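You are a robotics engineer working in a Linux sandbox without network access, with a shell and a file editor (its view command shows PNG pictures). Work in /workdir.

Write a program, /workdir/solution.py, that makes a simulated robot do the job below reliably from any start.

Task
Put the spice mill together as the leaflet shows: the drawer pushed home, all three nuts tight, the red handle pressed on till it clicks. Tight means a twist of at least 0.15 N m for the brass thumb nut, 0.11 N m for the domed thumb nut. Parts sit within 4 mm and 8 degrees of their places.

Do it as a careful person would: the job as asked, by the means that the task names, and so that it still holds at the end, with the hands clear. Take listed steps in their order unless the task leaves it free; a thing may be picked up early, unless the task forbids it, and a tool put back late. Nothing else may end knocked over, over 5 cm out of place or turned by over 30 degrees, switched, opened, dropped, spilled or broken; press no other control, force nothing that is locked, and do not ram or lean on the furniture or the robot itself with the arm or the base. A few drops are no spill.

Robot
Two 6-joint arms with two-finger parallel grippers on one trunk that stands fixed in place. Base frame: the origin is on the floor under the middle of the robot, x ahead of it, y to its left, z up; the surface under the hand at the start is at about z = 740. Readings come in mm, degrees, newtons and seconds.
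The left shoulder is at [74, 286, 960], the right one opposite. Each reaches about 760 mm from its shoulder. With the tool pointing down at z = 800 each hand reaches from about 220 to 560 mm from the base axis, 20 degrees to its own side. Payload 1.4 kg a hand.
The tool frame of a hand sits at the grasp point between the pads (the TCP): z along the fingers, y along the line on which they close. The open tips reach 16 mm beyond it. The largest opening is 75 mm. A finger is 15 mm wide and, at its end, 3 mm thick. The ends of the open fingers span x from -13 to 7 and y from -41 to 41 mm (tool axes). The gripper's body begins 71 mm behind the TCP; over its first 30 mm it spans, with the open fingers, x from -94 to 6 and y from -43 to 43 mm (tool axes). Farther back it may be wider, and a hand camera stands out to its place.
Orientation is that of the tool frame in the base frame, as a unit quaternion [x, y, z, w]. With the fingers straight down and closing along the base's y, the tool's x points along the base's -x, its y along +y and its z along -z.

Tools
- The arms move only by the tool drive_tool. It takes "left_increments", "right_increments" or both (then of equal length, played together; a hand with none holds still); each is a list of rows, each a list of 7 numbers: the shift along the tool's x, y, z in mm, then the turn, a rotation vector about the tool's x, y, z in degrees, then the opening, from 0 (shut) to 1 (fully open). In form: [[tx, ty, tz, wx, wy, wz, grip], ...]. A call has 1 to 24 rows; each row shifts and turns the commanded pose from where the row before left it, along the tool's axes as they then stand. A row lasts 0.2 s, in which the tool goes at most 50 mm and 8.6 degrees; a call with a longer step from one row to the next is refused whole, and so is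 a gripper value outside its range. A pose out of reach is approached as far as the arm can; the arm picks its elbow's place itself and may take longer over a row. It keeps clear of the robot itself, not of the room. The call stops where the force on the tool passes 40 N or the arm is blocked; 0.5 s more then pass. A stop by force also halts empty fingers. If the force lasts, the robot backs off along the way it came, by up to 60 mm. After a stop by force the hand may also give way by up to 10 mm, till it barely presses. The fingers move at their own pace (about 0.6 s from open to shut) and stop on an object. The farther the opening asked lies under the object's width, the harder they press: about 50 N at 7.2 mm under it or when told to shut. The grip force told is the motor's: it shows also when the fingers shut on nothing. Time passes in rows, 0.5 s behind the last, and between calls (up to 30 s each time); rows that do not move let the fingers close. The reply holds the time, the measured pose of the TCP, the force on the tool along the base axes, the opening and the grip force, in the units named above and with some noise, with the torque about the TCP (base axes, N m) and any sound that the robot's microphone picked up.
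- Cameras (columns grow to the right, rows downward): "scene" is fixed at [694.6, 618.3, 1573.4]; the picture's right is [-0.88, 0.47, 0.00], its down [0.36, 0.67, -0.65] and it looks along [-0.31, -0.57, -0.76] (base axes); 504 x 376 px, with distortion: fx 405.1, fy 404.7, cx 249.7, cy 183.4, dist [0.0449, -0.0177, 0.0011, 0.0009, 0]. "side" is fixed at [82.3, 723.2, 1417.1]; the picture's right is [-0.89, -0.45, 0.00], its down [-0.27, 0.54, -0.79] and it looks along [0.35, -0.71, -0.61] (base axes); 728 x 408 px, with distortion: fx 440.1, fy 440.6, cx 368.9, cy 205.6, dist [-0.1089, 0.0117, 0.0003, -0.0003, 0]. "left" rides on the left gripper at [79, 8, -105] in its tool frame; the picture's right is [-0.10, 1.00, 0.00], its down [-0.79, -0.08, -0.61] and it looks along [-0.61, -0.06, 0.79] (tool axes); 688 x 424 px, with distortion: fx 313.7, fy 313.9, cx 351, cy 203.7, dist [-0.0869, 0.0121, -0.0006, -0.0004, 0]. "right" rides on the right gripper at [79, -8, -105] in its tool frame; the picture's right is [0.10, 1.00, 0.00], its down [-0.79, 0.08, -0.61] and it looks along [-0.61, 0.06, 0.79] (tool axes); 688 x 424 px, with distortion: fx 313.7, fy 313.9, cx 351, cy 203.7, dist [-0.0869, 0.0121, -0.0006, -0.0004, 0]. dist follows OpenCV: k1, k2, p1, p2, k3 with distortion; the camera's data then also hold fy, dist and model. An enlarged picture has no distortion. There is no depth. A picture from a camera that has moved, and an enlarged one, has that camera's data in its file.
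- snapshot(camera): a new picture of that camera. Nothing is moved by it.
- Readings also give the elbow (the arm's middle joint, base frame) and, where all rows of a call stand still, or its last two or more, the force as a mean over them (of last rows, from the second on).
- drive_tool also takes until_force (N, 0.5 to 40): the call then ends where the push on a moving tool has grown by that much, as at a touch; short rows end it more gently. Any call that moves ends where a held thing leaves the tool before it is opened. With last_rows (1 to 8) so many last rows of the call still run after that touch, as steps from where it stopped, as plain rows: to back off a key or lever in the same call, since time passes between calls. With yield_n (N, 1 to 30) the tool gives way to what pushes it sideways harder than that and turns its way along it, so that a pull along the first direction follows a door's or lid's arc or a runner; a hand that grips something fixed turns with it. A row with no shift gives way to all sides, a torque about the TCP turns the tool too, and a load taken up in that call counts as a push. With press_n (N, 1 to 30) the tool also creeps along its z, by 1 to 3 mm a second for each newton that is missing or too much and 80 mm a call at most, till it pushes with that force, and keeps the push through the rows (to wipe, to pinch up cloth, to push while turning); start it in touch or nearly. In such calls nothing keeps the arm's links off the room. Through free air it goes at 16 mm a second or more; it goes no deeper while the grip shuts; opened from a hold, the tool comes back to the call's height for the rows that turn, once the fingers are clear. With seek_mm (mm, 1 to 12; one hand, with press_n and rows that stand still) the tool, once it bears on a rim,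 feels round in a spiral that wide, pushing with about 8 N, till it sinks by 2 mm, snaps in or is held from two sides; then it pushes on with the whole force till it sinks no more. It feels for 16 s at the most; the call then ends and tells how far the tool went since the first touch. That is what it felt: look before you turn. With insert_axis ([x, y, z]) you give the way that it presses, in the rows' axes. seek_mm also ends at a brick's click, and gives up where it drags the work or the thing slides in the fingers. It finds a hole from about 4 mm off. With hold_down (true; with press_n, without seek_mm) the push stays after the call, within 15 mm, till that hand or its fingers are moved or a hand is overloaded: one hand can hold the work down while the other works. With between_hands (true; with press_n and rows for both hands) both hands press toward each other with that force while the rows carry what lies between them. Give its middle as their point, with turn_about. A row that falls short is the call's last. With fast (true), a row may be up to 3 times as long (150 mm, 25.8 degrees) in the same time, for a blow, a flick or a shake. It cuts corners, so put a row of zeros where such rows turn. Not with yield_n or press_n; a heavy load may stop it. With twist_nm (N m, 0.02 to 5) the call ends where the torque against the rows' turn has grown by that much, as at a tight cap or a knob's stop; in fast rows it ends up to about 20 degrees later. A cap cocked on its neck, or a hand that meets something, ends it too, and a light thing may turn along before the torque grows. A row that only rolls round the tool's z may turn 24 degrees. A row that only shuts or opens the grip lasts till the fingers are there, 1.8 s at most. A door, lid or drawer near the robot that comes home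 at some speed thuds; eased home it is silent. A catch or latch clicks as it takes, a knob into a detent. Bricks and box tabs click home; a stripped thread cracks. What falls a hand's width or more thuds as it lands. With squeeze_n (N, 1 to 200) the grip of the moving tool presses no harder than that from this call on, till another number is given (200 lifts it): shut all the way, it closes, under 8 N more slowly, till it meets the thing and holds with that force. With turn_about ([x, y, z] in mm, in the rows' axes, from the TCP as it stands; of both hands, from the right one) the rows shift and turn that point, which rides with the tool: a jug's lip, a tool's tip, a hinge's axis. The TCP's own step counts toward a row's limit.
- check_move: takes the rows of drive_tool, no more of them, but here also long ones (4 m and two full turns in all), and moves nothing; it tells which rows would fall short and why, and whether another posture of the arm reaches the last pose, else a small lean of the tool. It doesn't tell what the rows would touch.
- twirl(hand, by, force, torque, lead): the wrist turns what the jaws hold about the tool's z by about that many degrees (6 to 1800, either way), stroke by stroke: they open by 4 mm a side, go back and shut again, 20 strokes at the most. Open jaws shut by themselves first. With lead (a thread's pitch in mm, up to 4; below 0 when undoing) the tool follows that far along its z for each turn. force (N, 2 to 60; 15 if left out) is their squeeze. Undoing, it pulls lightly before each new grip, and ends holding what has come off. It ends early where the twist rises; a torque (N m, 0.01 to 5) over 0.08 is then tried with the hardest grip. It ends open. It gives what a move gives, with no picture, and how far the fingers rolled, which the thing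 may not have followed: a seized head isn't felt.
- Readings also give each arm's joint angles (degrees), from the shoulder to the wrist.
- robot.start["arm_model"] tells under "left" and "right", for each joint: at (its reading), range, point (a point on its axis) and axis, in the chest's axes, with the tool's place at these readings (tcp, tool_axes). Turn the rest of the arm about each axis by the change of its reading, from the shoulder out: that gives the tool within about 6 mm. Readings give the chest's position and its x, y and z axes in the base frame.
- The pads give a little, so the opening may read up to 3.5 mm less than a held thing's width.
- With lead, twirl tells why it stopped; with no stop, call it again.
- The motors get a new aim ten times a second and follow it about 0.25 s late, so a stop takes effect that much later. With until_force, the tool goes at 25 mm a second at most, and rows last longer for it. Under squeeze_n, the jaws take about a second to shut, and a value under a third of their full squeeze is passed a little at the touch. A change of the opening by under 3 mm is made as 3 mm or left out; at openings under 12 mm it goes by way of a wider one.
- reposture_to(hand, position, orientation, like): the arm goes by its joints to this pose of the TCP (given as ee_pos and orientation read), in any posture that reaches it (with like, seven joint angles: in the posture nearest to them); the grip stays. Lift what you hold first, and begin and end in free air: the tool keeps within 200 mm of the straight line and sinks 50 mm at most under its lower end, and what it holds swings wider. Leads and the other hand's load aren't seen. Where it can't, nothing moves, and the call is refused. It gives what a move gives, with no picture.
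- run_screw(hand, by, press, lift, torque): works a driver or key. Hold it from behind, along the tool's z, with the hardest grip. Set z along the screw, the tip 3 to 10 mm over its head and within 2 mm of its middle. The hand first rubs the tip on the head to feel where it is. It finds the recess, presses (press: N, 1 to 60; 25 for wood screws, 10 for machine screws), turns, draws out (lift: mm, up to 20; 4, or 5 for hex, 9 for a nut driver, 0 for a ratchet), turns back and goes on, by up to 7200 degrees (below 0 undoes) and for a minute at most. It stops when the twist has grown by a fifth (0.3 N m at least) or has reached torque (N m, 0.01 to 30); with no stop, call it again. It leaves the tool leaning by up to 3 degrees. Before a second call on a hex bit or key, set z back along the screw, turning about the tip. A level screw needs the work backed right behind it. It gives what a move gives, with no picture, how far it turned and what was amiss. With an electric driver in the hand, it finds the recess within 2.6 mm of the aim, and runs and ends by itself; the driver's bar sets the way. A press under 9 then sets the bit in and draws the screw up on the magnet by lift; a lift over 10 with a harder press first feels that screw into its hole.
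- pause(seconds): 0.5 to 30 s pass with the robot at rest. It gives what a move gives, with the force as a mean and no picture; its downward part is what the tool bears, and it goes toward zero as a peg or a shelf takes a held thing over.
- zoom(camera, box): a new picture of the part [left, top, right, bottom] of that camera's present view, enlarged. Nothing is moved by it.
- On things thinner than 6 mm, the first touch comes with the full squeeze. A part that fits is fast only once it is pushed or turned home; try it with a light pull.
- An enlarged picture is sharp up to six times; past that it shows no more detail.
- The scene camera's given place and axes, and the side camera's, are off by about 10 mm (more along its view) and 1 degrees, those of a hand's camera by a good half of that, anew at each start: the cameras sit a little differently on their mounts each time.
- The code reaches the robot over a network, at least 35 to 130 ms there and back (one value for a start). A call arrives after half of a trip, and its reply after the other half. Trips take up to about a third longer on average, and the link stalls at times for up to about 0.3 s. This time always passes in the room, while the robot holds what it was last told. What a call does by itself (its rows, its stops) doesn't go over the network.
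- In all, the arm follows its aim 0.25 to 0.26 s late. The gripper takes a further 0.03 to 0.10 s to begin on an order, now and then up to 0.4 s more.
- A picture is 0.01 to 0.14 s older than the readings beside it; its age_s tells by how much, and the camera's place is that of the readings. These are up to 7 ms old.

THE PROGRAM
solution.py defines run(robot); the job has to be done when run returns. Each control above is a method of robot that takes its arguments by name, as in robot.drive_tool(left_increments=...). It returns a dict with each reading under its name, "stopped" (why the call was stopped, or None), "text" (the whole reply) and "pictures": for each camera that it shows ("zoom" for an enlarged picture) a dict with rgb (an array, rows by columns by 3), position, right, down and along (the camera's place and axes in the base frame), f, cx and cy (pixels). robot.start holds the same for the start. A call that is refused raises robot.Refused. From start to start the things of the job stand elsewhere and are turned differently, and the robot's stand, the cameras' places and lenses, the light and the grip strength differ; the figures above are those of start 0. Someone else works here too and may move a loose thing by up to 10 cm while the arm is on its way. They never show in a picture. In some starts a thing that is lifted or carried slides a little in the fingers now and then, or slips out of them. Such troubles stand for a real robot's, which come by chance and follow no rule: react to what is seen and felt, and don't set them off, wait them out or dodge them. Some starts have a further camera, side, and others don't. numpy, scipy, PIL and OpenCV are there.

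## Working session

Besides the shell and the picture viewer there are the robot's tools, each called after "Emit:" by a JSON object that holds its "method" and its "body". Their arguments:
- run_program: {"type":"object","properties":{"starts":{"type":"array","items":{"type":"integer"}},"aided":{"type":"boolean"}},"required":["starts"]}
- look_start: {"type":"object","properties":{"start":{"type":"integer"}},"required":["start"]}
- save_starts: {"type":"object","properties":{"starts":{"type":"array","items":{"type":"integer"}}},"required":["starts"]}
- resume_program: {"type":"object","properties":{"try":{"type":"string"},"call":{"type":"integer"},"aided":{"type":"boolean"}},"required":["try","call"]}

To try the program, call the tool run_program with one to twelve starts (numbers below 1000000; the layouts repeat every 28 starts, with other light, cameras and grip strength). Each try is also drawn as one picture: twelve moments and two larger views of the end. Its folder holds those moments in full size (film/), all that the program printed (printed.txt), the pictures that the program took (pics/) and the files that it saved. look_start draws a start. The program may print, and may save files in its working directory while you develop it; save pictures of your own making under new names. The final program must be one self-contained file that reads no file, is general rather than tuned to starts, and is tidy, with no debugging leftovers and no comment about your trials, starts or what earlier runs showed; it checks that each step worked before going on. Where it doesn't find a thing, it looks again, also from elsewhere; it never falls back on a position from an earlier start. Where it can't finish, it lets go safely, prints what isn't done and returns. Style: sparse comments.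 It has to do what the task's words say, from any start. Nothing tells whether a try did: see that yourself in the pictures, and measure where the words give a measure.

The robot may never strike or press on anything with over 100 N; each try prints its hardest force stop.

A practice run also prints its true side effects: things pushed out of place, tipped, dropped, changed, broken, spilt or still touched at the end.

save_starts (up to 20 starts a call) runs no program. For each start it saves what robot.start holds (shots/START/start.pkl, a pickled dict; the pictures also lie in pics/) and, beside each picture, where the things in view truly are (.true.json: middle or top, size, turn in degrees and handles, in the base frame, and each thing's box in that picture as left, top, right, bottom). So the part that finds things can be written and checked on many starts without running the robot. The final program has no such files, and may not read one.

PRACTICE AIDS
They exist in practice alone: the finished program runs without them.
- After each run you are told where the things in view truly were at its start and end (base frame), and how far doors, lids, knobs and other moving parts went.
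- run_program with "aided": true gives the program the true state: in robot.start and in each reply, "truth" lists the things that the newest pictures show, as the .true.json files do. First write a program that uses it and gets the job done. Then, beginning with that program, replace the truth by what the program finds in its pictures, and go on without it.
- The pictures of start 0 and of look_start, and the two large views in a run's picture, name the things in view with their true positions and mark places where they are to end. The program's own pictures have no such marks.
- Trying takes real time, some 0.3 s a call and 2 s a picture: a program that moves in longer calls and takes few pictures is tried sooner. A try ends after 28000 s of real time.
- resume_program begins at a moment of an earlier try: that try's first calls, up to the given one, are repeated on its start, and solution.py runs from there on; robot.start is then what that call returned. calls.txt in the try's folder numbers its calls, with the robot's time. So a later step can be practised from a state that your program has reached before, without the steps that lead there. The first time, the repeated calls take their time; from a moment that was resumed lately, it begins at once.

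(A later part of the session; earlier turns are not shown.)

```bash
cd /workdir; cat src/h_job.py
```

```text
# ---------------------------------------------------------------- turning nuts

PROBE = 10.0
THREAD = 2200.0  # degrees that run a nut down


class Strokes:
    """A hand's way of turning a nut: its grip and the yaws between which it goes to and fro."""

    def __init__(self, bench, hand, point, grip, high, span):
        self.bench, self.hand, self.point, self.grip, self.high, self.span = bench, hand, point, grip, high, span
        self.opened = (grip.width + 11) / 75

    def tool(self, turned):
        return standing(apply(self.bench.body.pose, self.point), self.high - turned) @ self.grip.pose

    @property
    def turned(self):
        return wrap(self.high + 90 - heading(self.hand.pose[:3, 1]) - 150) + 150

    @property
    def lag(self):
        return (self.hand.kin.inverse(self.hand.reading) - self.hand.goal)[5]

    @property
    def torque(self):
        return self.hand.reply[self.hand.name + '_ft_torque'][2]

    def arc(self, start, end, step=8.2):
        return [self.hand.reach(self.tool(turned)) for turned in np.linspace(start, end, int(abs(end - start) / step) + 2)[1:]]

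    def take(self):
        if not self.hand.pinch(self.grip.width):
            raise Trouble('the fingers missed a nut')

    def probe(self):
        """Takes hold and turns a little. Tells the twist (N m) that holds the wrist back."""
        self.take()
        slack = self.lag
        self.hand.drive(self.arc(0, PROBE, 5) + self.arc(PROBE, PROBE))
        return (slack - self.lag) / SOFTNESS[5] / np.cos(np.radians(self.grip.lean))

    def release(self, then=()):
        path = self.arc(self.turned, self.turned) * 3 + list(then)
        self.hand.drive(path, grips=[self.opened] * len(path), fast=True)

    def back(self):
        self.release(self.arc(self.turned, 0, 19) + self.arc(0, 0) * 2)


class Fitter(Handler):
    """Does up the nuts and the handle."""

    clicked = False

    def strokes(self, part, point, hands, leans, enough, bias):
        """The way of turning a nut that has most room. Each degree of lean counts as so many of stroke."""
        cloud, best = self.cloud(part, *(self.parts[name] for name in ('spindle', 'crank') if not any(point[:2]))), (-np.inf, None)
        yaws = range(-180, 400, 4)
        for grip, hand in itertools.product(part.grips[:len(LEANS + SIDEWAYS)], hands):
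            rooms = []
            for yaw in yaws if grip.lean in leans and enough + 3 - bias * abs(grip.lean) > best[0] else ():
                tool = standing(apply(self.body.pose, point), yaw) @ grip.pose
                room = min(hand.slack(tool), hand.slack(moved(tool, 25 * UP))) + 3
                room = min(room, self.gap(tool, cloud, grip.width - 2, grip.width + 11)) if room > 6 else 0
                rooms = (rooms + [room])[-enough // 4 - 1:] if room > 6 else []
                span = 4 * len(rooms) - 4
                if span > 24 and (merit := span + np.mean(rooms) / 8 - bias * abs(grip.lean)) > best[0]:
                    best = (merit, Strokes(self, hand, point, grip, yaw, span))
        if best[1] is None:
            raise Trouble('there is no room to turn the %s' % part.name)
        note('strokes', best[1].hand.name, best[1].grip.lean, best[1].high, best[1].span)
        return best[1]

    def straddle(self, strokes):
        """Brings the open fingers to both sides of a nut."""
        hand = strokes.hand
        hand.grip = strokes.opened
        self.travel(hand, moved(strokes.tool(0), 25 * UP))
        self.sight_mill(hand.look(apply(self.body.pose, [strokes.point]), 60))
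        hand.line(strokes.tool(0), 8)
        hand.settle(strokes.tool(0), 1.2, 1, 2.5)

    def tighten_brass(self, name):
        """Turns a brass nut, stroke by stroke, until the wrist feels that it is tight."""
        part = self.parts[name]
        seat = frame((*part.seat[:2, 3], 82.5))
        strokes = self.strokes(part, seat[:3, 3], self.hands, LEANS[:6], 220, 3)
        hand, turned = strokes.hand, 0.0
        self.use(hand)
        self.straddle(strokes)
        for count in itertools.count(1):
            twist = strokes.probe()
            note('stroke', count, turned, twist, strokes.torque)
            if twist > 0.2:
                break
            if twist < 0.07:
                hand.drive(strokes.arc(PROBE, strokes.span), twist_nm=0.17)
            turned += strokes.turned
            strokes.back()
            if turned > THREAD + 800 or count > 90:
                raise Trouble('the %s does not come tight' % name)
            if count % 4 == 0:
                self.sight_mill(hand.look(self.body.corners(self.body.pose)), 2.5)
                hand.line(strokes.tool(0))
        strokes.release()
        hand.rise(30)
        part.seat = seat
        if self.measure(part, seat, 7 * UP, hand) > 2.2:
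            raise Trouble('the %s has not gone down its thread' % name)

    def run_down_dome(self):
        """Runs the domed nut down. The hand bears on it, so that the spindle does not turn along."""
        part, seat = self.parts['domed nut'], shift(z=163.3)
        left = THREAD if part.seat[2, 3] > 168 else 360 * self.measure(part, seat, 7 * UP)
        if left == np.inf:
            raise Trouble('the domed nut does not show on the spindle')
        strokes = self.strokes(part, (0, 0, 165.5), self.hands, LEANS[:6], 220, 3)
        hand, part.seat = strokes.hand, shift(z=166)
        self.use(hand)
        self.straddle(strokes)
        for count in itertools.count(1):
            strokes.take()
            hand.press(10, part.middle)
            hand.drive(strokes.arc(0, np.clip(left, PROBE, strokes.span)))
            left -= max(strokes.turned, PROBE)
            note('stroke', count, left, strokes.torque)
            hand.press(0)
            if left < PROBE:
                break
            strokes.back()
            if count % 4 == 0:
                self.sight_mill(hand.look(self.body.corners(self.body.pose)), 2.5)
                hand.line(strokes.tool(0))
        strokes.release()
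        hand.rise(30)
        if self.measure(part, seat, 7 * UP, hand) > 2.2:
            raise Trouble('the domed nut has not gone down its thread')
        part.seat = seat

    def hold_crank(self, hand, force):
        """Takes the crank by the end of its arm, brings it round to its place and bears down on it, so that it binds the spindle."""
        crank = self.parts['crank']
        ends = grips((85, 0, 3), 13.4, -20, 8, (180,), (34, 42, 50)) + grips((85, 0, 3), 13.4, -20, 8, (0,), (-50, -60))
        takes, puts = (self.options(crank, [pose], 25 * UP, grips=ends) for pose in (crank.pose, self.body.pose @ DROOPING))
        take = cheapest({key: option for key, option in takes.items() if option.hand is hand}, puts)[1]
        if take is None:
            raise Trouble('the end of the crank is out of reach')
        note('hold', take.grip.lean, take.cost)
        self.use(hand)
        hand.grip = 34 / 75
        self.travel(hand, moved(take.tool, 30 * UP))
        self.view_crank(hand)
        hand.line(crank.pose @ take.grip.pose, 8)
        hand.settle(crank.pose @ take.grip.pose, 1.5, 1, 2.5)
        if not hand.pinch(take.grip.width):
            raise Trouble('the fingers missed the crank')
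        hand.drive([hand.reach(blend(crank.pose, self.body.pose @ DROOPING, t) @ take.grip.pose) for t in np.linspace(0, 1, 8)])
        crank.pose, crank.seat = self.body.pose @ DROOPING, DROOPING
        hand.press(force, apply(crank.pose, (85, 0, 3)))
        note('held', hand.width, (hand.pose - crank.pose @ take.grip.pose)[:3, 3], hand.force)
        self.blocked = np.vstack([apply(hand.pose, surface_points(block(*box.T), 8)) for box in HOUSINGS] + [surface_points(gripper(13).at(hand.pose))])

    def tighten_dome(self):
        """The right hand binds the spindle with the crank while the left one turns the nut until the twist stops it."""
        part, (left, right) = self.parts['domed nut'], self.hands
        self.view_crank()
        self.hold_crank(right, 22)
        strokes = self.strokes(part, (0, 0, 164.8), [left], (42, 50, 60), 60, 0.01)
        self.straddle(strokes)
        firm = 0
        for count in range(18):
            right.press(22 + count // 2)
            strokes.take()
            left.drive(strokes.arc(0, strokes.span, 6), twist_nm=0.17)
            firm = firm + 1 if left.reply['stopped'] else 0
            note('stroke', firm, strokes.turned, right.force)
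            strokes.back()
            TELL(self, left) if firm == 3 else 0
            if firm == 3:
                break
        left.rise(25)
        self.blocked = NOTHING
        self.park(left)
        right.press(0)
        self.let_go(right, 34, 30)
        if firm < 3:
            raise Trouble('the domed nut does not come tight')

    def take_handle(self):
        """Takes hold of the handle where it sits on the crank. Returns the way in which it is held."""
        handle = self.parts['handle']
        option = min(self.options(handle, [handle.pose], 30 * UP).values(), key=score, default=None)
        if option is None:
            raise Trouble('the handle is out of reach')
        hand, grip = option.hand, option.grip
        self.use(hand)
        hand.grip = (grip.width + 12) / 75
        self.travel(hand, moved(option.tool, 30 * UP))
        self.view_crank(hand)
        tool = spun(handle.pose, option.pose) @ grip.pose
        hand.line(tool, 8)
        hand.settle(tool, 1.2, 1, 2.5)
        if not hand.pinch(grip.width):
            raise Trouble('the fingers missed the handle')
        return option

    def crank_astray(self):
        return wrap(heading(self.parts['crank'].seat[:3, 0]) + 90)

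    def swing_crank(self, option, spring):
        """Brings the crank round by the handle, past its place by as many degrees as it will spring back, and lets go."""
        handle, crank, hand = self.parts['handle'], self.parts['crank'], option.hand
        goal = turn(z=-spring * np.clip(self.crank_astray(), -1, 1)) @ DROOPING
        for share in np.linspace(0, 1, int(abs(self.crank_astray()) / 15) + 2)[1:]:
            tool = spun(self.body.pose @ blend(crank.seat, goal, share) @ HANDLE, option.pose) @ option.grip.pose
            hand.line(tool, 4)
        lead, across = 0.0, self.body.pose[:3, 0]
        for _ in range(10):
            lag = (tool - hand.pose)[:3, 3] @ across
            note('lag', lag, lead, (tool - hand.pose)[:3, 3], hand.force)
            if abs(lag) < 1.3 or abs(lead) > 35:
                break
            lead += np.clip(lag + 1.5 * np.sign(lag), -8, 8)
            hand.line(moved(tool, lead * across), 3)
        note('swung', (hand.pose - tool)[:3, 3], hand.force)
        crank.seat, handle.seat = DROOPING, DROOPING @ HANDLE
        self.set_mill(self.body.pose)
        self.let_go(hand, option.grip.width + 12, 35)

    def press_handle(self):
        """Presses the handle down its pin until it clicks."""
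        handle, option = self.parts['handle'], self.take_handle()
        hand = option.hand
        hand.heard = ''
        for force in range(9, 37, 3):
            hand.press(force, handle.middle)
            note('press', option.grip.lean, force, hand.pose[:3, 3], hand.force)
            if 'snap' in hand.heard or 'click' in hand.heard:
                self.clicked = True
                hand.press(0)
                self.swing_crank(option, 3)
                return
        raise Trouble('the handle does not click')

    def set_crank(self):
        """Sees to it that the crank points the way that the leaflet shows."""
        spring, side = 3.0, 0
        for allowed in (1.5, 1.5, 1.5, 2, 2.5, 6):
            self.view_crank()
            astray = self.crank_astray()
            if abs(astray) < allowed:
                return
            spring, side = np.clip(spring + 0.8 * side * astray, 0, 9), np.sign(astray)
            self.swing_crank(self.take_handle(), spring)
        raise Trouble('the crank does not stay in its place')


# ---------------------------------------------------------------- the job

# Ways in for the drawer's nose (x, y, z, yaw): straight, down the mill's face, or one corner first and then sideways to the wall.
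ENTRIES = (((-96, 0, 4, 0), (-90, 0, -3, 0)),
           *([(x, side * y, z, side * yaw) for x, y, z, yaw in (
               (-114, -4, 4, -8), (-103, -4, 4, -8), (-97.5, -4, -3, -8), (-97.5, 9, -0.5, -8), (-90, 5, -1, 0))] for side in (1, -1)))


class Assembler(Fitter):
    """Follows the leaflet."""

    def sweep(self, place):
        """Points that the drawer and the mill pass over on their way to a place, and those needed round it."""
        def patch(pose, x, y):
            return apply(pose, [(a, b, 20) for a in np.linspace(*x, 24) for b in np.linspace(-y, y, 24)])

        start = self.body.pose
        return np.vstack([patch(start, (-215 if self.parts['drawer'].seat is None else -80, -60), 58), patch(place, (-110, 103), 102),
                          *(patch(blend(start, place, t), (-80, 68), 68) for t in np.linspace(0, 1, 6))])

    def in_the_way(self, parts, sweep):
        way = cKDTree(sweep[:, :2])
        return [part for part in parts if way.query(apply(part.pose, part.cloud)[:, :2])[0].min() < 10]

    def choose_place(self):
        """A place between the boards where the hands can work on the mill from straight above."""
        start, best, yaw = self.body.pose, (np.inf, self.body.pose), heading(self.body.pose[:3, 0])
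        left, right = (hand.kin.base[:2] for hand in self.hands)
        hemmed = [part for part in self.strays() if norm(part.middle - start[:3, 3]) < 190 and self.ease(part) > 4]
        for x, y in itertools.product(range(-130, 61, 10), range(-70, 71, 10)):
            pose = standing(self.centre + (x, y, 0), yaw - np.clip(yaw, -22, 22))
            corners = apply(pose, list(itertools.product((-72, 80), (-80, 80), (0,))))
            if (self.floor(corners) == TABLE).all() and corners[:, 0].min() > self.centre[0] - 200:
                at = pose[:2, 3]
                cost = 4 * max(norm(at - right) - 375, 0) + max(norm(at - left) - 470, 0) + 0.3 * norm(at - start[:2, 3])
                if cost < best[0]:
                    cost += 120 * len(self.in_the_way(hemmed, self.sweep(pose)))
                    best = min(best, (cost, pose), key=score)
        return best[1]

    def make_room(self):
        """Chooses a place for the mill and moves aside the parts that lie in its way or in the drawer's."""
        place = self.choose_place()
        self.reserved = self.sweep(place)
        for _ in range(10):
            ease = {part: self.ease(part) for part in self.in_the_way(self.strays(), self.reserved)}
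            note('place', place[:3, 3], self.body.pose[:3, 3], 'in the way', {p.name: round(e, 1) for p, e in ease.items()})
            if min(ease.values(), default=np.inf) == np.inf:
                break
            self.fetch(min(ease, key=ease.get), None)
        return place

    def slide_drawer(self):
        """Slides the drawer in as far as the fingers on its wall allow."""
        drawer = self.parts['drawer']
        self.find(drawer)
        self.make_room()
        goal = self.fetch(drawer, self.options(drawer, [self.body.pose @ shift(-38, 0, 2) @ DRAWER], self.body.pose[:3, 0] * -85))
        hand, like = goal.hand, goal.tool
        self.travel(hand, self.aim_at(hand, DRAWER, like, (-124, 0, 6)))
        for _ in range(3):
            for x, first in ((-114, True), (-108, False)):
                hand.settle(self.line_up(hand, DRAWER, like, (x, 0, 4), first))
            if (any(self.lead_drawer(hand, like, way) > -95.5 for way in ENTRIES)
                    and self.lead_drawer(hand, like, ((-80, 0, 0, 0), (-38, 0, 1, 0), (-38, 0, -1.5, 0))) > -47):
                self.keep(hand)
                drawer.seat = shift(self.off_seat(hand, DRAWER)[0]) @ DRAWER
                self.let_go(hand, hand.width + 8, 60)
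                self.set_mill(self.body.pose)
                return
            self.lead_drawer(hand, like, ((-104, 0, 1, 0), (-124, 0, 5, 0)))
        raise Trouble('the drawer jams')

    def lead_drawer(self, hand, like, way):
        """Moves the held drawer along a way, given as seen from its seat. Returns how far it has got."""
        for *offset, yaw in way:
            hand.line(self.aim_at(hand, DRAWER @ shift(100) @ turn(z=yaw) @ shift(-100), like, offset), 2 if offset[0] < -85 else 5)
            note('slid', offset, yaw, apply(inv(self.body.pose @ DRAWER) @ hand.pose @ hand.load, (100, 0, 0)) - (100, 0, 0), hand.force)
        return self.off_seat(hand, DRAWER)[0]

    def sight_drawer(self, hand=None):
        """Looks how far the drawer stands out, and returns that."""
        drawer = self.parts['drawer']
        out = self.measure(drawer, DRAWER, np.array([-45.0, 0, 0]), hand)
        if out == np.inf:
            drawer.seat = None
            self.lose(drawer, drawer.middle)
            raise Trouble('the drawer does not show in the mill')
        drawer.seat = shift(-out) @ DRAWER
        self.set_mill(self.body.pose)
        return out

    def push_drawer(self):
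        """Pushes the drawer home by its knob, with shut fingers, unless it is there already."""
        drawer = self.parts['drawer']
        knob = Part('knob', [lathe([(0, 0), (1, 0), (0, 0.1)], sides=3)], BRASS, 0, grips((0, 0, 0), 0, -99, 6, (90, 270)), spin=False)
        out = self.sight_drawer()
        for beyond in (12, 18, 24):
            if out < 2:
                return
            drawer.pose = self.body.pose @ DRAWER
            option = min(self.options(knob, [self.body.pose @ shift(-108, 0, 24)], self.body.pose[:3, 0] * -out).values(), key=score, default=None)
            self.set_mill(self.body.pose)
            if option is None:
                raise Trouble('the drawer\'s knob is out of reach')
            hand, option.hand.grip = option.hand, 0
            self.use(hand)
            self.travel(hand, moved(option.tool, self.body.pose[:3, 0] * -out))
            for x in (2, 12 + beyond, -3):
                hand.line(moved(option.tool, self.body.pose[:3, 0] * x), 5)
            drawer.seat = DRAWER
            hand.rise(70)
            hand.fingers(75)
            out = self.sight_drawer(hand)
        if out >= 2:
            raise Trouble('the drawer stands out')

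    def fit_drawer(self):
        if self.parts['drawer'].seat is None:
            self.slide_drawer()
        self.push_drawer()

    def draw_mill(self):
        """Draws the mill over the table to where the hands reach its top."""
        for _ in range(4):
            place, start = self.make_room(), self.body.pose
            if norm((place - start)[:3, 3]) < 15 and angle(place[:3, 0], start[:3, 0]) < 8:
                break
            self.set_mill(place)
            puts = self.options(self.body, [place])
            self.set_mill(start)
            take = cheapest(self.options(self.body, [start]), puts)[1]
            if take is None:
                raise Trouble('no grip can move the mill')
            if self.pick(self.body, take, 0):
                hand = take.hand
                try:
                    hand.line(place @ inv(hand.load), 10)
                finally:
                    self.set_mill(level(hand.pose @ hand.load, TABLE))
                self.let_go(hand, hand.width + 10, 70)
                self.sight_mill(hand.look(self.body.corners(self.body.pose)))
                if norm((place - self.body.pose)[:3, 3]) < 30 and angle(place[:3, 0], self.body.pose[:3, 0]) < 12:
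                    break
        self.reserved = NOTHING

    def lower(self, part, seats, entry, stages, slides=0.0, leans=None, tries=3):
        """Lowers a part onto one of its seats and returns the hand that did it. It meets the mill at the entry height and above each stage,
        and slides home by itself from some height. A part that is nowhere on the table may be on its seat already."""
        if part.seat is None and part.pose is None and not self.search(part):
            part.pose, part.seat = self.body.pose @ seats[0], seats[0]
        if part.seat is not None:
            return None
        goals = self.options(part, [self.body.pose @ shift(z=stages[-1]) @ seat for seat in seats], (entry + 14 - stages[-1]) * UP, leans)
        goal = self.fetch(part, goals, max(HOVER, entry + 8) if norm((part.pose - self.body.pose @ seats[0])[:2, 3]) < 6 else HOVER)
        hand, seat = goal.hand, min(seats, key=lambda seat: norm(rotvec(inv(self.body.pose @ seat) @ goal.pose)))
        self.travel(hand, self.aim_at(hand, seat, goal.tool, (entry + 14) * UP))
        for _ in range(tries):
            self.approach(hand, seat, goal.tool, entry)
            down = all(self.sink(hand, seat, goal.tool, height) for height in (entry - 7, *stages) if height >= stages[-1])
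            off = self.off_seat(hand, seat)
            if (down or off[2] < slides) and norm(off[:2]) < 5.5:
                self.keep(hand)
                part.pose, part.seat = self.body.pose @ seat, seat
                self.let_go(hand, hand.width + 10, 30)
                return hand
            hand.line(self.aim_at(hand, seat, goal.tool, (*off[:2], entry + 10)), 6)
        raise Trouble('the %s does not go down' % part.name)

    def check(self, part, entry, hand=None):
        """Makes sure that a part is on its seat."""
        off = self.measure(part, part.seat, entry * UP, hand)
        if off > (3 if part.height > 5 else 6):
            pose, part.seat = part.pose, None
            if off == np.inf:
                self.lose(part, pose[:3, 3])
            else:
                part.pose = moved(pose, off * UP)
            raise Trouble('the %s is not on its seat' % part.name)

    def stack(self, name, seats, entry, stages=(0,), slides=0.0):
        part = self.parts[name]
        self.check(part, entry, self.lower(part, seats, entry, stages, slides))

    def fit_handle(self):
        handle, crank = self.parts['handle'], self.parts['crank']
        self.view_crank()
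        if self.lower(handle, [crank.seat @ HANDLE @ shift(z=3.6)], 15, (1,), leans=(-60, -50, *LEANS[:6]), tries=1):
            self.view_crank()
        self.check(handle, 15)
        if not self.clicked:
            self.press_handle()

    def finish(self):
        self.fit_drawer()
        for hand in self.hands:
            self.park(hand)

    def steps(self):
        washers = list(zip(('first washer', 'second washer'), STUDS))
        nuts = list(zip(('first brass nut', 'second brass nut'), STUDS))
        return [('find the parts', self.survey),
                ('put the drawer in', self.fit_drawer),
                ('draw the mill within reach', self.draw_mill),
                ('put the ring burr in', self.stack, 'ring burr', [shift(z=60)], 16),
                ('put the spindle in', self.stack, 'spindle', [shift(z=52)], 35, (12, 0), 5.5),
                ('put the hopper on', self.stack, 'hopper', [shift(z=76) @ turn(z=yaw) for yaw in (-45, 135)], 65, (30, 17, 0)),
                *(('put the %s on' % name, self.stack, name, [stud @ shift(z=79.5)], 20.7, (9,), 16) for name, stud in washers),
                *(step for name, stud in nuts for step in (('put the %s on' % name, self.stack, name, [stud @ shift(z=89)], 11.2),
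                                                           ('tighten the ' + name, self.tighten_brass, name))),
                ('put the spacer on', self.stack, 'spacer', [shift(z=126)], 49.6, (25, 0), 16),
                ('put the wheel on', self.stack, 'wheel', [shift(z=138)], 37.6, (15, 0), 10),
                ('put the crank on', self.stack, 'crank', [CRANK], 28.6, (10, 0)),
                ('put the domed nut on', self.stack, 'domed nut', [shift(z=169)], 6.6),
                ('run the domed nut down', self.run_down_dome),
                ('tighten the domed nut', self.tighten_dome),
                ('press the handle on', self.fit_handle),
                ('turn the crank to its place', self.set_crank),
                ('check the drawer and clear the hands', self.finish)]

    def attempt(self, step, arguments, tries):
        """Does a step, recovering from troubles on the way. Tells whether it is done."""
        self.shunned, self.doubted = [], []
        for count in range(tries):
            try:
                if count:
                    self.recover()
                step(*arguments)
                return True
            except self.troubles as trouble:
                print('Trouble:', trouble)
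                self.shunned += [hand.pose for hand in self.hands]
                note('TROUBLE', repr(trouble), WHERE())
        return False

    def work(self, first=0):
        steps = self.steps()
        for number, (name, step, *arguments) in list(enumerate(steps))[first:]:
            note('===== step', number, name)
            if not self.attempt(step, arguments, 7):
                self.attempt(self.recover, (), 2)
                for hand in self.hands:
                    self.attempt(self.park, (hand,), 1)
                print('Not done:', '; '.join(step[0] for step in steps[number:]))
                return
            dump(self, number)
        print('The mill is put together.')


def run(robot):
    Assembler(robot).work()
```

```bash
cd /workdir; cat src/g_handle.py src/f_sight.py
```

```text
# ---------------------------------------------------------------- taking and putting parts

def spun(pose, like):
    """The pose, turned about its own z to come closest to another."""
    R = pose[:3, :3].T @ like[:3, :3]
    return pose @ turn(z=np.degrees(np.arctan2(R[1, 0] - R[0, 1], R[0, 0] + R[1, 1])))


class Handler(Lookout):
    """Moves parts about."""

    def pick(self, part, option, lift):
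        """Takes a part. Tells whether it did: it does not if the part is not quite where it was thought to be."""
        hand, grip = option.hand, option.grip
        self.use(hand)
        part.pose, hand.grip = option.pose, min(grip.width + 12, 75) / 75
        self.travel(hand, moved(option.tool, part.hover * UP))
        if part is self.body:
            self.sight_mill(hand.look(part.corners(part.pose)))
        else:
            self.inspect(hand, part)
        tool = (spun(part.pose, option.pose) if part.spin else part.pose) @ grip.pose
        if norm(tool[:3, 3] - option.tool[:3, 3]) > 7 or norm(rotvec(inv(tool) @ option.tool)) > 8:
            return False
        hand.line(moved(tool, 14 * UP))
        hand.line(tool, 5)
        hand.settle(tool, swing=2.5, tries=2)
        if not hand.pinch(grip.width) and (grip.lean < ASLANT or hand.width < 5):
            note('missed', hand.width, (inv(tool) @ hand.pose)[:3, 3])
            self.let_go(hand, grip.width + 12)
            self.lose(part, part.middle)
            raise Trouble('the fingers missed the %s' % part.name)
        note('pick', part.name, hand.name, grip.lean, 'off', (inv(tool) @ hand.pose)[:3, 3], 'width', hand.width)
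        hand.part, hand.held, hand.taken = part, hand.width, option._replace(tool=tool, pose=tool @ inv(grip.pose))
        hand.load = frame((inv(hand.pose) @ tool)[:3, 3] * (1, 0, 1)) @ inv(grip.pose)
        if lift:
            hand.bear(-part.weight, part.middle)
            hand.line(moved(hand.pose, lift * UP), 10)
        return True

    def keep(self, hand):
        """Makes sure that the hand still has its part."""
        if hand.width < hand.held - 3:
            raise Trouble('the %s slipped out of the fingers' % hand.part.name)

    def let_go(self, hand, width, rise=HOVER):
        hand.bears, hand.borne, hand.trim = 0.0, 0.0, np.zeros(6)
        hand.drive([hand.kin.inverse(hand.reading)], False)
        hand.fingers(width)
        hand.part = None
        hand.rise(rise)

    def put_down(self, option):
        hand = option.hand
        part = hand.part
        self.travel(hand, moved(option.tool, HOVER * UP))
        self.keep(hand)
        self.sight_load(hand, hand.look(part.corners(hand.pose @ hand.load)))
        pose = spun(option.pose, hand.pose @ hand.load) if part.spin else option.pose
        tool = pose @ inv(hand.load)
        if hand.slack(tool) < 0 or self.gap(tool, NOTHING, hand.width, hand.width + 12) < 0:
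            pose = option.tool @ hand.load
            tool = moved(option.tool, UP * max((self.rested(part, pose) - pose)[2, 3], 0))
        hand.line(moved(tool, 8 * UP), 12)
        hand.bear(0.3 - part.weight)
        hand.line(moved(tool, -2 * UP), 3)
        pose = hand.pose @ hand.load
        note('put down', part.name, hand.name, option.grip.lean, (hand.pose - tool)[:3, 3], hand.force)
        self.let_go(hand, hand.width + 12, part.hover)
        if pose[2, 2] > 0.7:
            pose = spun(standing(pose[:3, 3]), pose)
        part.pose = option.pose if option is hand.taken else self.rested(part, pose)

    def fetch(self, part, goals, lift=HOVER):
        """Gets a part into a hand, by way of other grips where needed, and returns the goal that this grip can reach.
        Without goals, it puts the part out of the way."""
        for _ in range(8):
            take, put, last = self.route(part, goals)
            if take is None:
                neighbours = [other for other in self.strays() if goals and 0 < norm(other.middle - part.middle) < 140 and self.ease(other) < np.inf]
                if not neighbours:
                    self.doubt(part)
                    raise Trouble('no grip can move the %s' % part.name)
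                self.fetch(min(neighbours, key=lambda other: norm(other.middle - part.middle)), None)
                continue
            note('route', part.name, take.hand.name, take.grip.lean, take.cost, put.cost, last, put.pose[:3, 3], put.pose[2, 2])
            if self.pick(part, take, lift):
                if last:
                    return put
                self.put_down(put)
                lift = HOVER
                if goals is None:
                    return None
        raise Trouble('the %s could not be got hold of' % part.name)

    def line_up(self, hand, seat, like, offset, first=False):
        """Looks at the held part and the mill and returns the tool pose that holds the part off its seat by the offset."""
        self.keep(hand)
        held = hand.part.corners(hand.pose @ hand.load)
        view = hand.look(np.r_[held, held - unit(self.body.pose[:3, :3] @ offset) * (35 if first else 20)], 22 if first else 10)
        self.sight_load(hand, view, 1.0 if first else 0.5)
        self.sight_mill(view, 3.0 if first else 1.0)
        DEBUG(view, [(hand.part.shape, view.tool @ hand.load), (Shape(*[p.mesh for p in self.mill()]), np.eye(4))], 'line up ' + hand.part.name)
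        return self.aim_at(hand, seat, like, offset)

    def aim_at(self, hand, seat, like, offset):
        pose = self.body.pose @ frame(offset) @ seat
        return (spun(pose, like @ hand.load) if hand.part.spin else pose) @ inv(hand.load)

    def off_seat(self, hand, seat):
        """Where the held part is, as seen from its seat, in the mill's axes."""
        return (inv(self.body.pose) @ hand.pose @ hand.load)[:3, 3] - seat[:3, 3]

    def approach(self, hand, seat, like, entry):
        """Brings the held part to rest just above the place where it meets the mill."""
        tool = self.line_up(hand, seat, like, (entry + 3.5) * UP, True)
        hand.line(tool, 6)
        for _ in range(3):
            hand.settle(tool, 0.5)
            tool = self.line_up(hand, seat, like, (entry + 3.5) * UP)
            note('above', self.off_seat(hand, seat))
            if norm(self.off_seat(hand, seat)[:2]) < 0.7:
                break

    def sink(self, hand, seat, like, height):
        """Lowers the held part along the mill's axis to a height above its seat, feeling round if it catches."""
        weight = hand.part.weight
        for radius in (2.5, 5.0, None):
            hand.bear(-weight)
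            hand.line(self.aim_at(hand, seat, like, (height - 2) * UP), 3)
            top = self.off_seat(hand, seat)[2]
            note('sink', height, self.off_seat(hand, seat))
            if top < height + 1.8 or radius is None:
                return top < height + 1.8
            hand.bear(1.5 - weight)
            circle = [radius * min(k / 8, 1, (22 - k) / 3) * direction(45 * k) + UP * top for k in range(1, 23)]
            hand.drive([hand.reach(self.aim_at(hand, seat, like, offset)) for offset in circle])
            note('wiggle', radius, self.off_seat(hand, seat), hand.force)
            if self.off_seat(hand, seat)[2] < height + 1.8:
                return True

    def recover(self):
        """Gets the hands free and clear after a trouble, and finds what has gone missing."""
        self.blocked = NOTHING
        for hand in self.hands:
            hand.press(-hand.part.weight if hand.part else 0)
            if hand.part and hand.width < hand.held - 3:
                self.lose(hand.part, hand.pose[:3, 3])
                hand.part.fell, hand.part = True, None
            if hand.squeezes and hand.part in (None, self.body):
                self.let_go(hand, hand.width + 12, 70)
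            elif hand.pose[2, 3] < 965:
                hand.rise(70)
        if self.boards:
            self.find(self.body)
            for hand in self.hands:
                if hand.part:
                    self.use(hand)
                    self.put_down(hand.taken)
            for part in self.parts.values():
                if part.pose is None and part.last is not None:
                    self.search(part)


# ---------------------------------------------------------------- looking

SURVEY = ((250, -560, 930, -25, 0), (410, -540, 925, -75, 0), (430, -420, 925, 45, 0), (250, -340, 925, 10, -8), (380, -300, 945, 0, 15),
          (430, -230, 925, -65, 0), (330, -260, 905, 105, 0), (420, -110, 925, 75, 0), (250, -130, 930, 25, 0), (330, -30, 935, -20, 0))
CERTAIN = 0.38
FINGER_ENDS = ((0, -48, -25), (0, 48, -25), (0, -40, 16), (0, 40, 16))


class Lookout(Finder):
    """Keeps the poses of the parts up to date."""

    def visit(self, hand, tool):
        """Takes a hand to a pose for a picture. Tells whether it got there."""
        self.use(hand)
        try:
            self.travel(hand, tool)
        except OutOfReach:
            return False
        return True

    def tour(self, hand, raised=0):
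        """Takes a hand's camera over its half of the table, picture by picture."""
        side, cloud = hand.kin.sign, self.cloud()
        for x, y, z, yaw, lean in SURVEY:
            y = y if side > 0 else -y - 50 * (y < -400) - 50 * (y < -500)
            angles = hand.reach(pointing((x, y, z), side * yaw, lean))
            for angles in hand.ascent(angles, 1050):
                tool = hand.pose_at(angles)
                if tool[2, 3] > max(z + raised - 1, self.safe_height()) and self.gap(tool, cloud, 0, 75) > 20:
                    if self.visit(hand, tool):
                        yield hand.look()
                    break

    def survey(self):
        """Looks over the table, calibrates the arms on the pictures and finds everything in them."""
        views, mounted = [], []
        for hand in self.hands[::-1]:
            hand.fingers(75)
            for count, view in enumerate(self.tour(hand)):
                views.append(view)
                if count > 2 and hand not in mounted and find_mount(hand, hand.look(apply(hand.pose, FINGER_ENDS))):
                    mounted.append(hand)
        if len(mounted) < 2:
            raise Trouble('a hand camera does not show its fingers')
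        calibrate(self.hands, [view.hand.locate(view) for view in views])
        dump(self, 'calibrated')
        for part, candidates in self.find_all(views).items():
            self.confirm(part, candidates)
        for part in self.parts.values():
            if part.pose is None:
                self.search(part)

    def vantages(self, points, distance, *but):
        """Free hands and their poses for a clear view of some points, the best first and each from another side."""
        point, points = points.mean(0), points[::len(points) // 60 + 1]
        cloud, meshes, lowest, found = self.cloud(), self.near(point, *but) + [SHELF], self.safe_height(), []
        for hand, yaw, lean, far in itertools.product(self.hands, range(0, 360, 30), (0, 18, 34), (1, 1.3, 1.7, 2.2)):
            tool = pointing(point, yaw, lean)
            tool = moved(tool, point - apply(tool @ hand.camera, unit((0, -0.3, 1)) * distance * far))
            if hand.part is None and tool[2, 3] > lowest and hand.slack(tool) > 4:
                shows = 1 - hidden((tool @ hand.camera)[:3, 3], points, meshes).mean()
                found.append((far + lean / 100 + norm(tool[:3, 3] - hand.pose[:3, 3]) / 1000 - 1.5 * np.log(shows + 0.01), yaw, hand, tool))
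        taken = []
        for _, yaw, hand, tool in sorted(found, key=score):
            if all(abs(wrap(yaw - other)) > 45 for other in taken) and self.gap(tool, cloud, 0, 75) > 15:
                taken.append(yaw)
                yield hand, tool

    def views_of(self, points, count, distance, *but, pad=None):
        """Pictures of some points from several sides, enlarged round them if a margin is given."""
        visited = (hand for hand, tool in self.vantages(points, distance, *but) if self.visit(hand, tool))
        views = [hand.look(points, pad) if pad else hand.look() for hand in itertools.islice(visited, count)]
        if not views:
            raise Trouble('a place is out of the cameras\' sight')
        return views

    def examine(self, part, views, reach):
        """How well enlarged pictures show a loose part at or near its pose, and its pose in them."""
        found = [self.either_way(part, views, self.adjust(part, views, part.pose, 5))]
        if found[0][0] < 0.5:
            found.append(self.identify(part, views, part.middle, reach))
        seen, pose = max(found, key=score)
        note('examine', part.name, np.array([f[0] for f in found]), apply(pose, part.box.mean(0)), apply(pose, part.box.mean(0)) - part.middle, pose[2, 2])
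        DEBUG(views[-1], [(part.shape, pose)], 'examine %s %.2f' % (part.name, seen))
        return seen, pose

    def confirm(self, part, candidates):
        """Takes a close look at the likely places of a part until one is certain. Tells whether the part was found."""
        found = [(0.24, None)]
        for _, part.pose in candidates[:4]:
            if not self.overlaps(part, part.pose):
                found.append(self.examine(part, self.views_of(apply(part.pose, part.cloud), 2, 170 + part.radius, part, pad=18), 10))
                if found[-1][0] > CERTAIN:
                    break
                self.doubted.append((part, part.middle))
        part.pose = max(found, key=score)[1]
        if part is self.body and part.pose is not None:
            self.set_mill(level(part.pose, TABLE))
        return part.pose is not None

    def search(self, part):
        """Looks for a part round the place where it was last seen, and then all over the table. Tells whether it was found."""
        if part.last is not None:
            views = self.views_of(np.array([np.r_[part.last[:2], TABLE + 20] + 60 * direction(a) for a in AROUND]), 4, 290)
            chart = Chart(views)
            chart.seen &= np.linalg.norm((chart.places - part.last)[..., :2], axis=2) < 220
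            part.last = None
            if self.confirm(part, self.candidates(part, views, chart)):
                return True
        self.tours += 1
        views = [view for hand in self.hands if hand.part is None for view in self.tour(hand, self.tours % 2 * 24)]
        return self.confirm(part, self.candidates(part, views, Chart(views)))

    def find(self, part):
        if part.pose is None and not self.search(part):
            raise Trouble('the %s is nowhere to be seen' % part.name)

    def inspect(self, hand, part):
        """Looks at a loose part from where the hand is and corrects its pose."""
        seen, pose = self.examine(part, [hand.look(part.corners(part.pose), 16)], 12)
        if seen < (0.27 if abs(abs(pose[2, 2]) - abs(part.pose[2, 2])) < 0.5 else CERTAIN):
            self.lose(part, part.middle)
            raise Trouble('the %s is not where it was' % part.name)
        part.pose = pose

    def sight_mill(self, view, spread=4.0, but=None):
        """Corrects the mill's pose from a picture."""
        mill, found = [part for part in self.mill() if part is not but], []
        self.set_mill(level(self.body.pose @ shift(z=75), TABLE))
        for size in (spread, 10.0):
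            found.append(refit([part.mesh for part in mill], [view], self.body.pose @ shift(z=75), (size, size, 0.8, 0.3, 0.3, size * 0.7),
                               self.near(self.body.middle, *mill), 3 * (size > 2)))
            if found[0][0] > 0.45:
                break
        seen, motion = max(found, key=score)
        note('mill', np.array([f[0] for f in found]), (motion @ self.body.pose)[:3, 3] - self.body.pose[:3, 3], rotvec(motion))
        DEBUG(view, [(Shape(*[p.mesh for p in mill]), motion)], 'mill %.2f' % seen) if seen < 0.45 else 0
        if seen < 0.3:
            self.lose(self.body, self.body.middle)
            raise Trouble('the mill is not where it was')
        self.set_mill(motion @ self.body.pose)

    def sight_load(self, hand, view, spread=1.0):
        """Corrects the held part's pose in the fingers from a picture."""
        part, found = hand.part, []
        for size in (spread, 3.5):
            found.append(refit([part.shape.at(view.tool @ hand.load)], [view], view.tool @ shift(z=11),
                               (1.5 * size, 0.4, 1.5 * size, 0.8, 3 * size, 0.8 if part.spin else 2),
                               self.near(view.tool[:3, 3], part), 3 * (size > 0.6)))
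            if found[0][0] > 0.5:
                break
        seen, motion = max(found, key=score)
        note('load', part.name, np.array([f[0] for f in found]), (lambda c: (c[:3, 3], rotvec(c)))(inv(view.tool @ shift(z=11)) @ motion @ view.tool @ shift(z=11)))
        if seen > 0.25:
            hand.load = inv(view.tool) @ motion @ view.tool @ hand.load

    def sight_on_mill(self, part, views, seat, spread):
        """How well a part shows near a place on the mill, and its pose there."""
        pose = self.body.pose @ seat
        seen, motion = refit([part.shape.at(pose)], views, self.body.pose @ frame(seat[:3, 3]), spread, self.near(pose[:3, 3], part))
        note('on mill', part.name, seen, (inv(self.body.pose) @ motion @ pose)[:3, 3], rotvec(motion))
        DEBUG(views[-1], [(part.shape, motion @ pose)], 'on mill %s %.2f' % (part.name, seen))
        return seen, inv(self.body.pose) @ motion @ pose

    def measure(self, part, seat, way, hand=None):
        """Looks how far a part stands off its seat on the way by which it goes there. Infinite if it is not on that way."""
        spread, seen, found = (*(0.7 + 2.3 * np.abs(unit(way))), 1.5, 1.5, 2), 0, seat
        if hand:
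            view = hand.look(part.corners(self.body.pose @ seat), 30)
            self.sight_mill(view, but=part)
            seen, found = self.sight_on_mill(part, [view], seat, spread)
        if seen < 0.4 or norm((found - seat)[:3, 3]) > 2.2:
            views = self.views_of(apply(self.body.pose @ seat, part.cloud), 2, 180 + part.radius / 2, part, pad=40)
            self.sight_mill(views[-1], but=part)
            seats = [frame(share * way) @ seat for share in np.linspace(0, 1, int(norm(way) / 9) + 2)]
            seen, found = max((self.sight_on_mill(part, views, guess, spread) for guess in seats), key=score)
        return (found - seat)[:3, 3] @ unit(way) if seen > 0.25 else np.inf

    def sight_crank(self, views, yaws, spread=4.0):
        """Finds which way the crank points and how far it droops. Tells whether it shows near one of the yaws."""
        crank, handle = self.parts['crank'], self.parts['handle']
        self.sight_mill(views[-1], but=crank)
        found, others = [], self.near(crank.middle, crank, handle)
        for yaw in yaws:
            pose = self.body.pose @ turn(z=yaw) @ crank.seat
            seen, motion = refit([crank.shape.at(pose)], views, pose @ shift(z=5), (0.5, 0.5, 0.7, 1, 2.5, spread), others, 2)
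            found.append((seen - abs(yaw) / 2000, inv(self.body.pose) @ motion @ pose))
        seen, seat = max(found, key=score)
        note('crank', seen, heading(seat[:3, 0]), seat[:3, 3], 'droop', np.degrees(-seat[2, 0]), len(found))
        DEBUG(views[-1], [(crank.shape, self.body.pose @ seat)], 'crank %.2f' % seen)
        if seen < (0.45 if len(views) == 1 else 0.33):
            return False
        if handle.seat is not None:
            handle.seat = seat @ inv(crank.seat) @ handle.seat
        crank.seat = seat
        self.set_mill(self.body.pose)
        return True

    def view_crank(self, hand=None):
        """Checks the crank from where a hand is. Without a hand it looks from good places, if need be all round the spindle."""
        crank = self.parts['crank']
        points = apply(crank.pose, crank.cloud)
        if hand:
            self.sight_crank([hand.look(points, 50)], (0,), 2)
        elif not self.sight_crank(self.views_of(points, 1, 200, crank, pad=60), (0, -10, 10)):
            circle = apply(self.body.pose, [90 * direction(a) + 150 * UP for a in AROUND])
            if not self.sight_crank(self.views_of(circle, 2, 260, crank, pad=25), range(-180, 180, 10)):
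                raise Trouble('the crank does not show on the mill')
```

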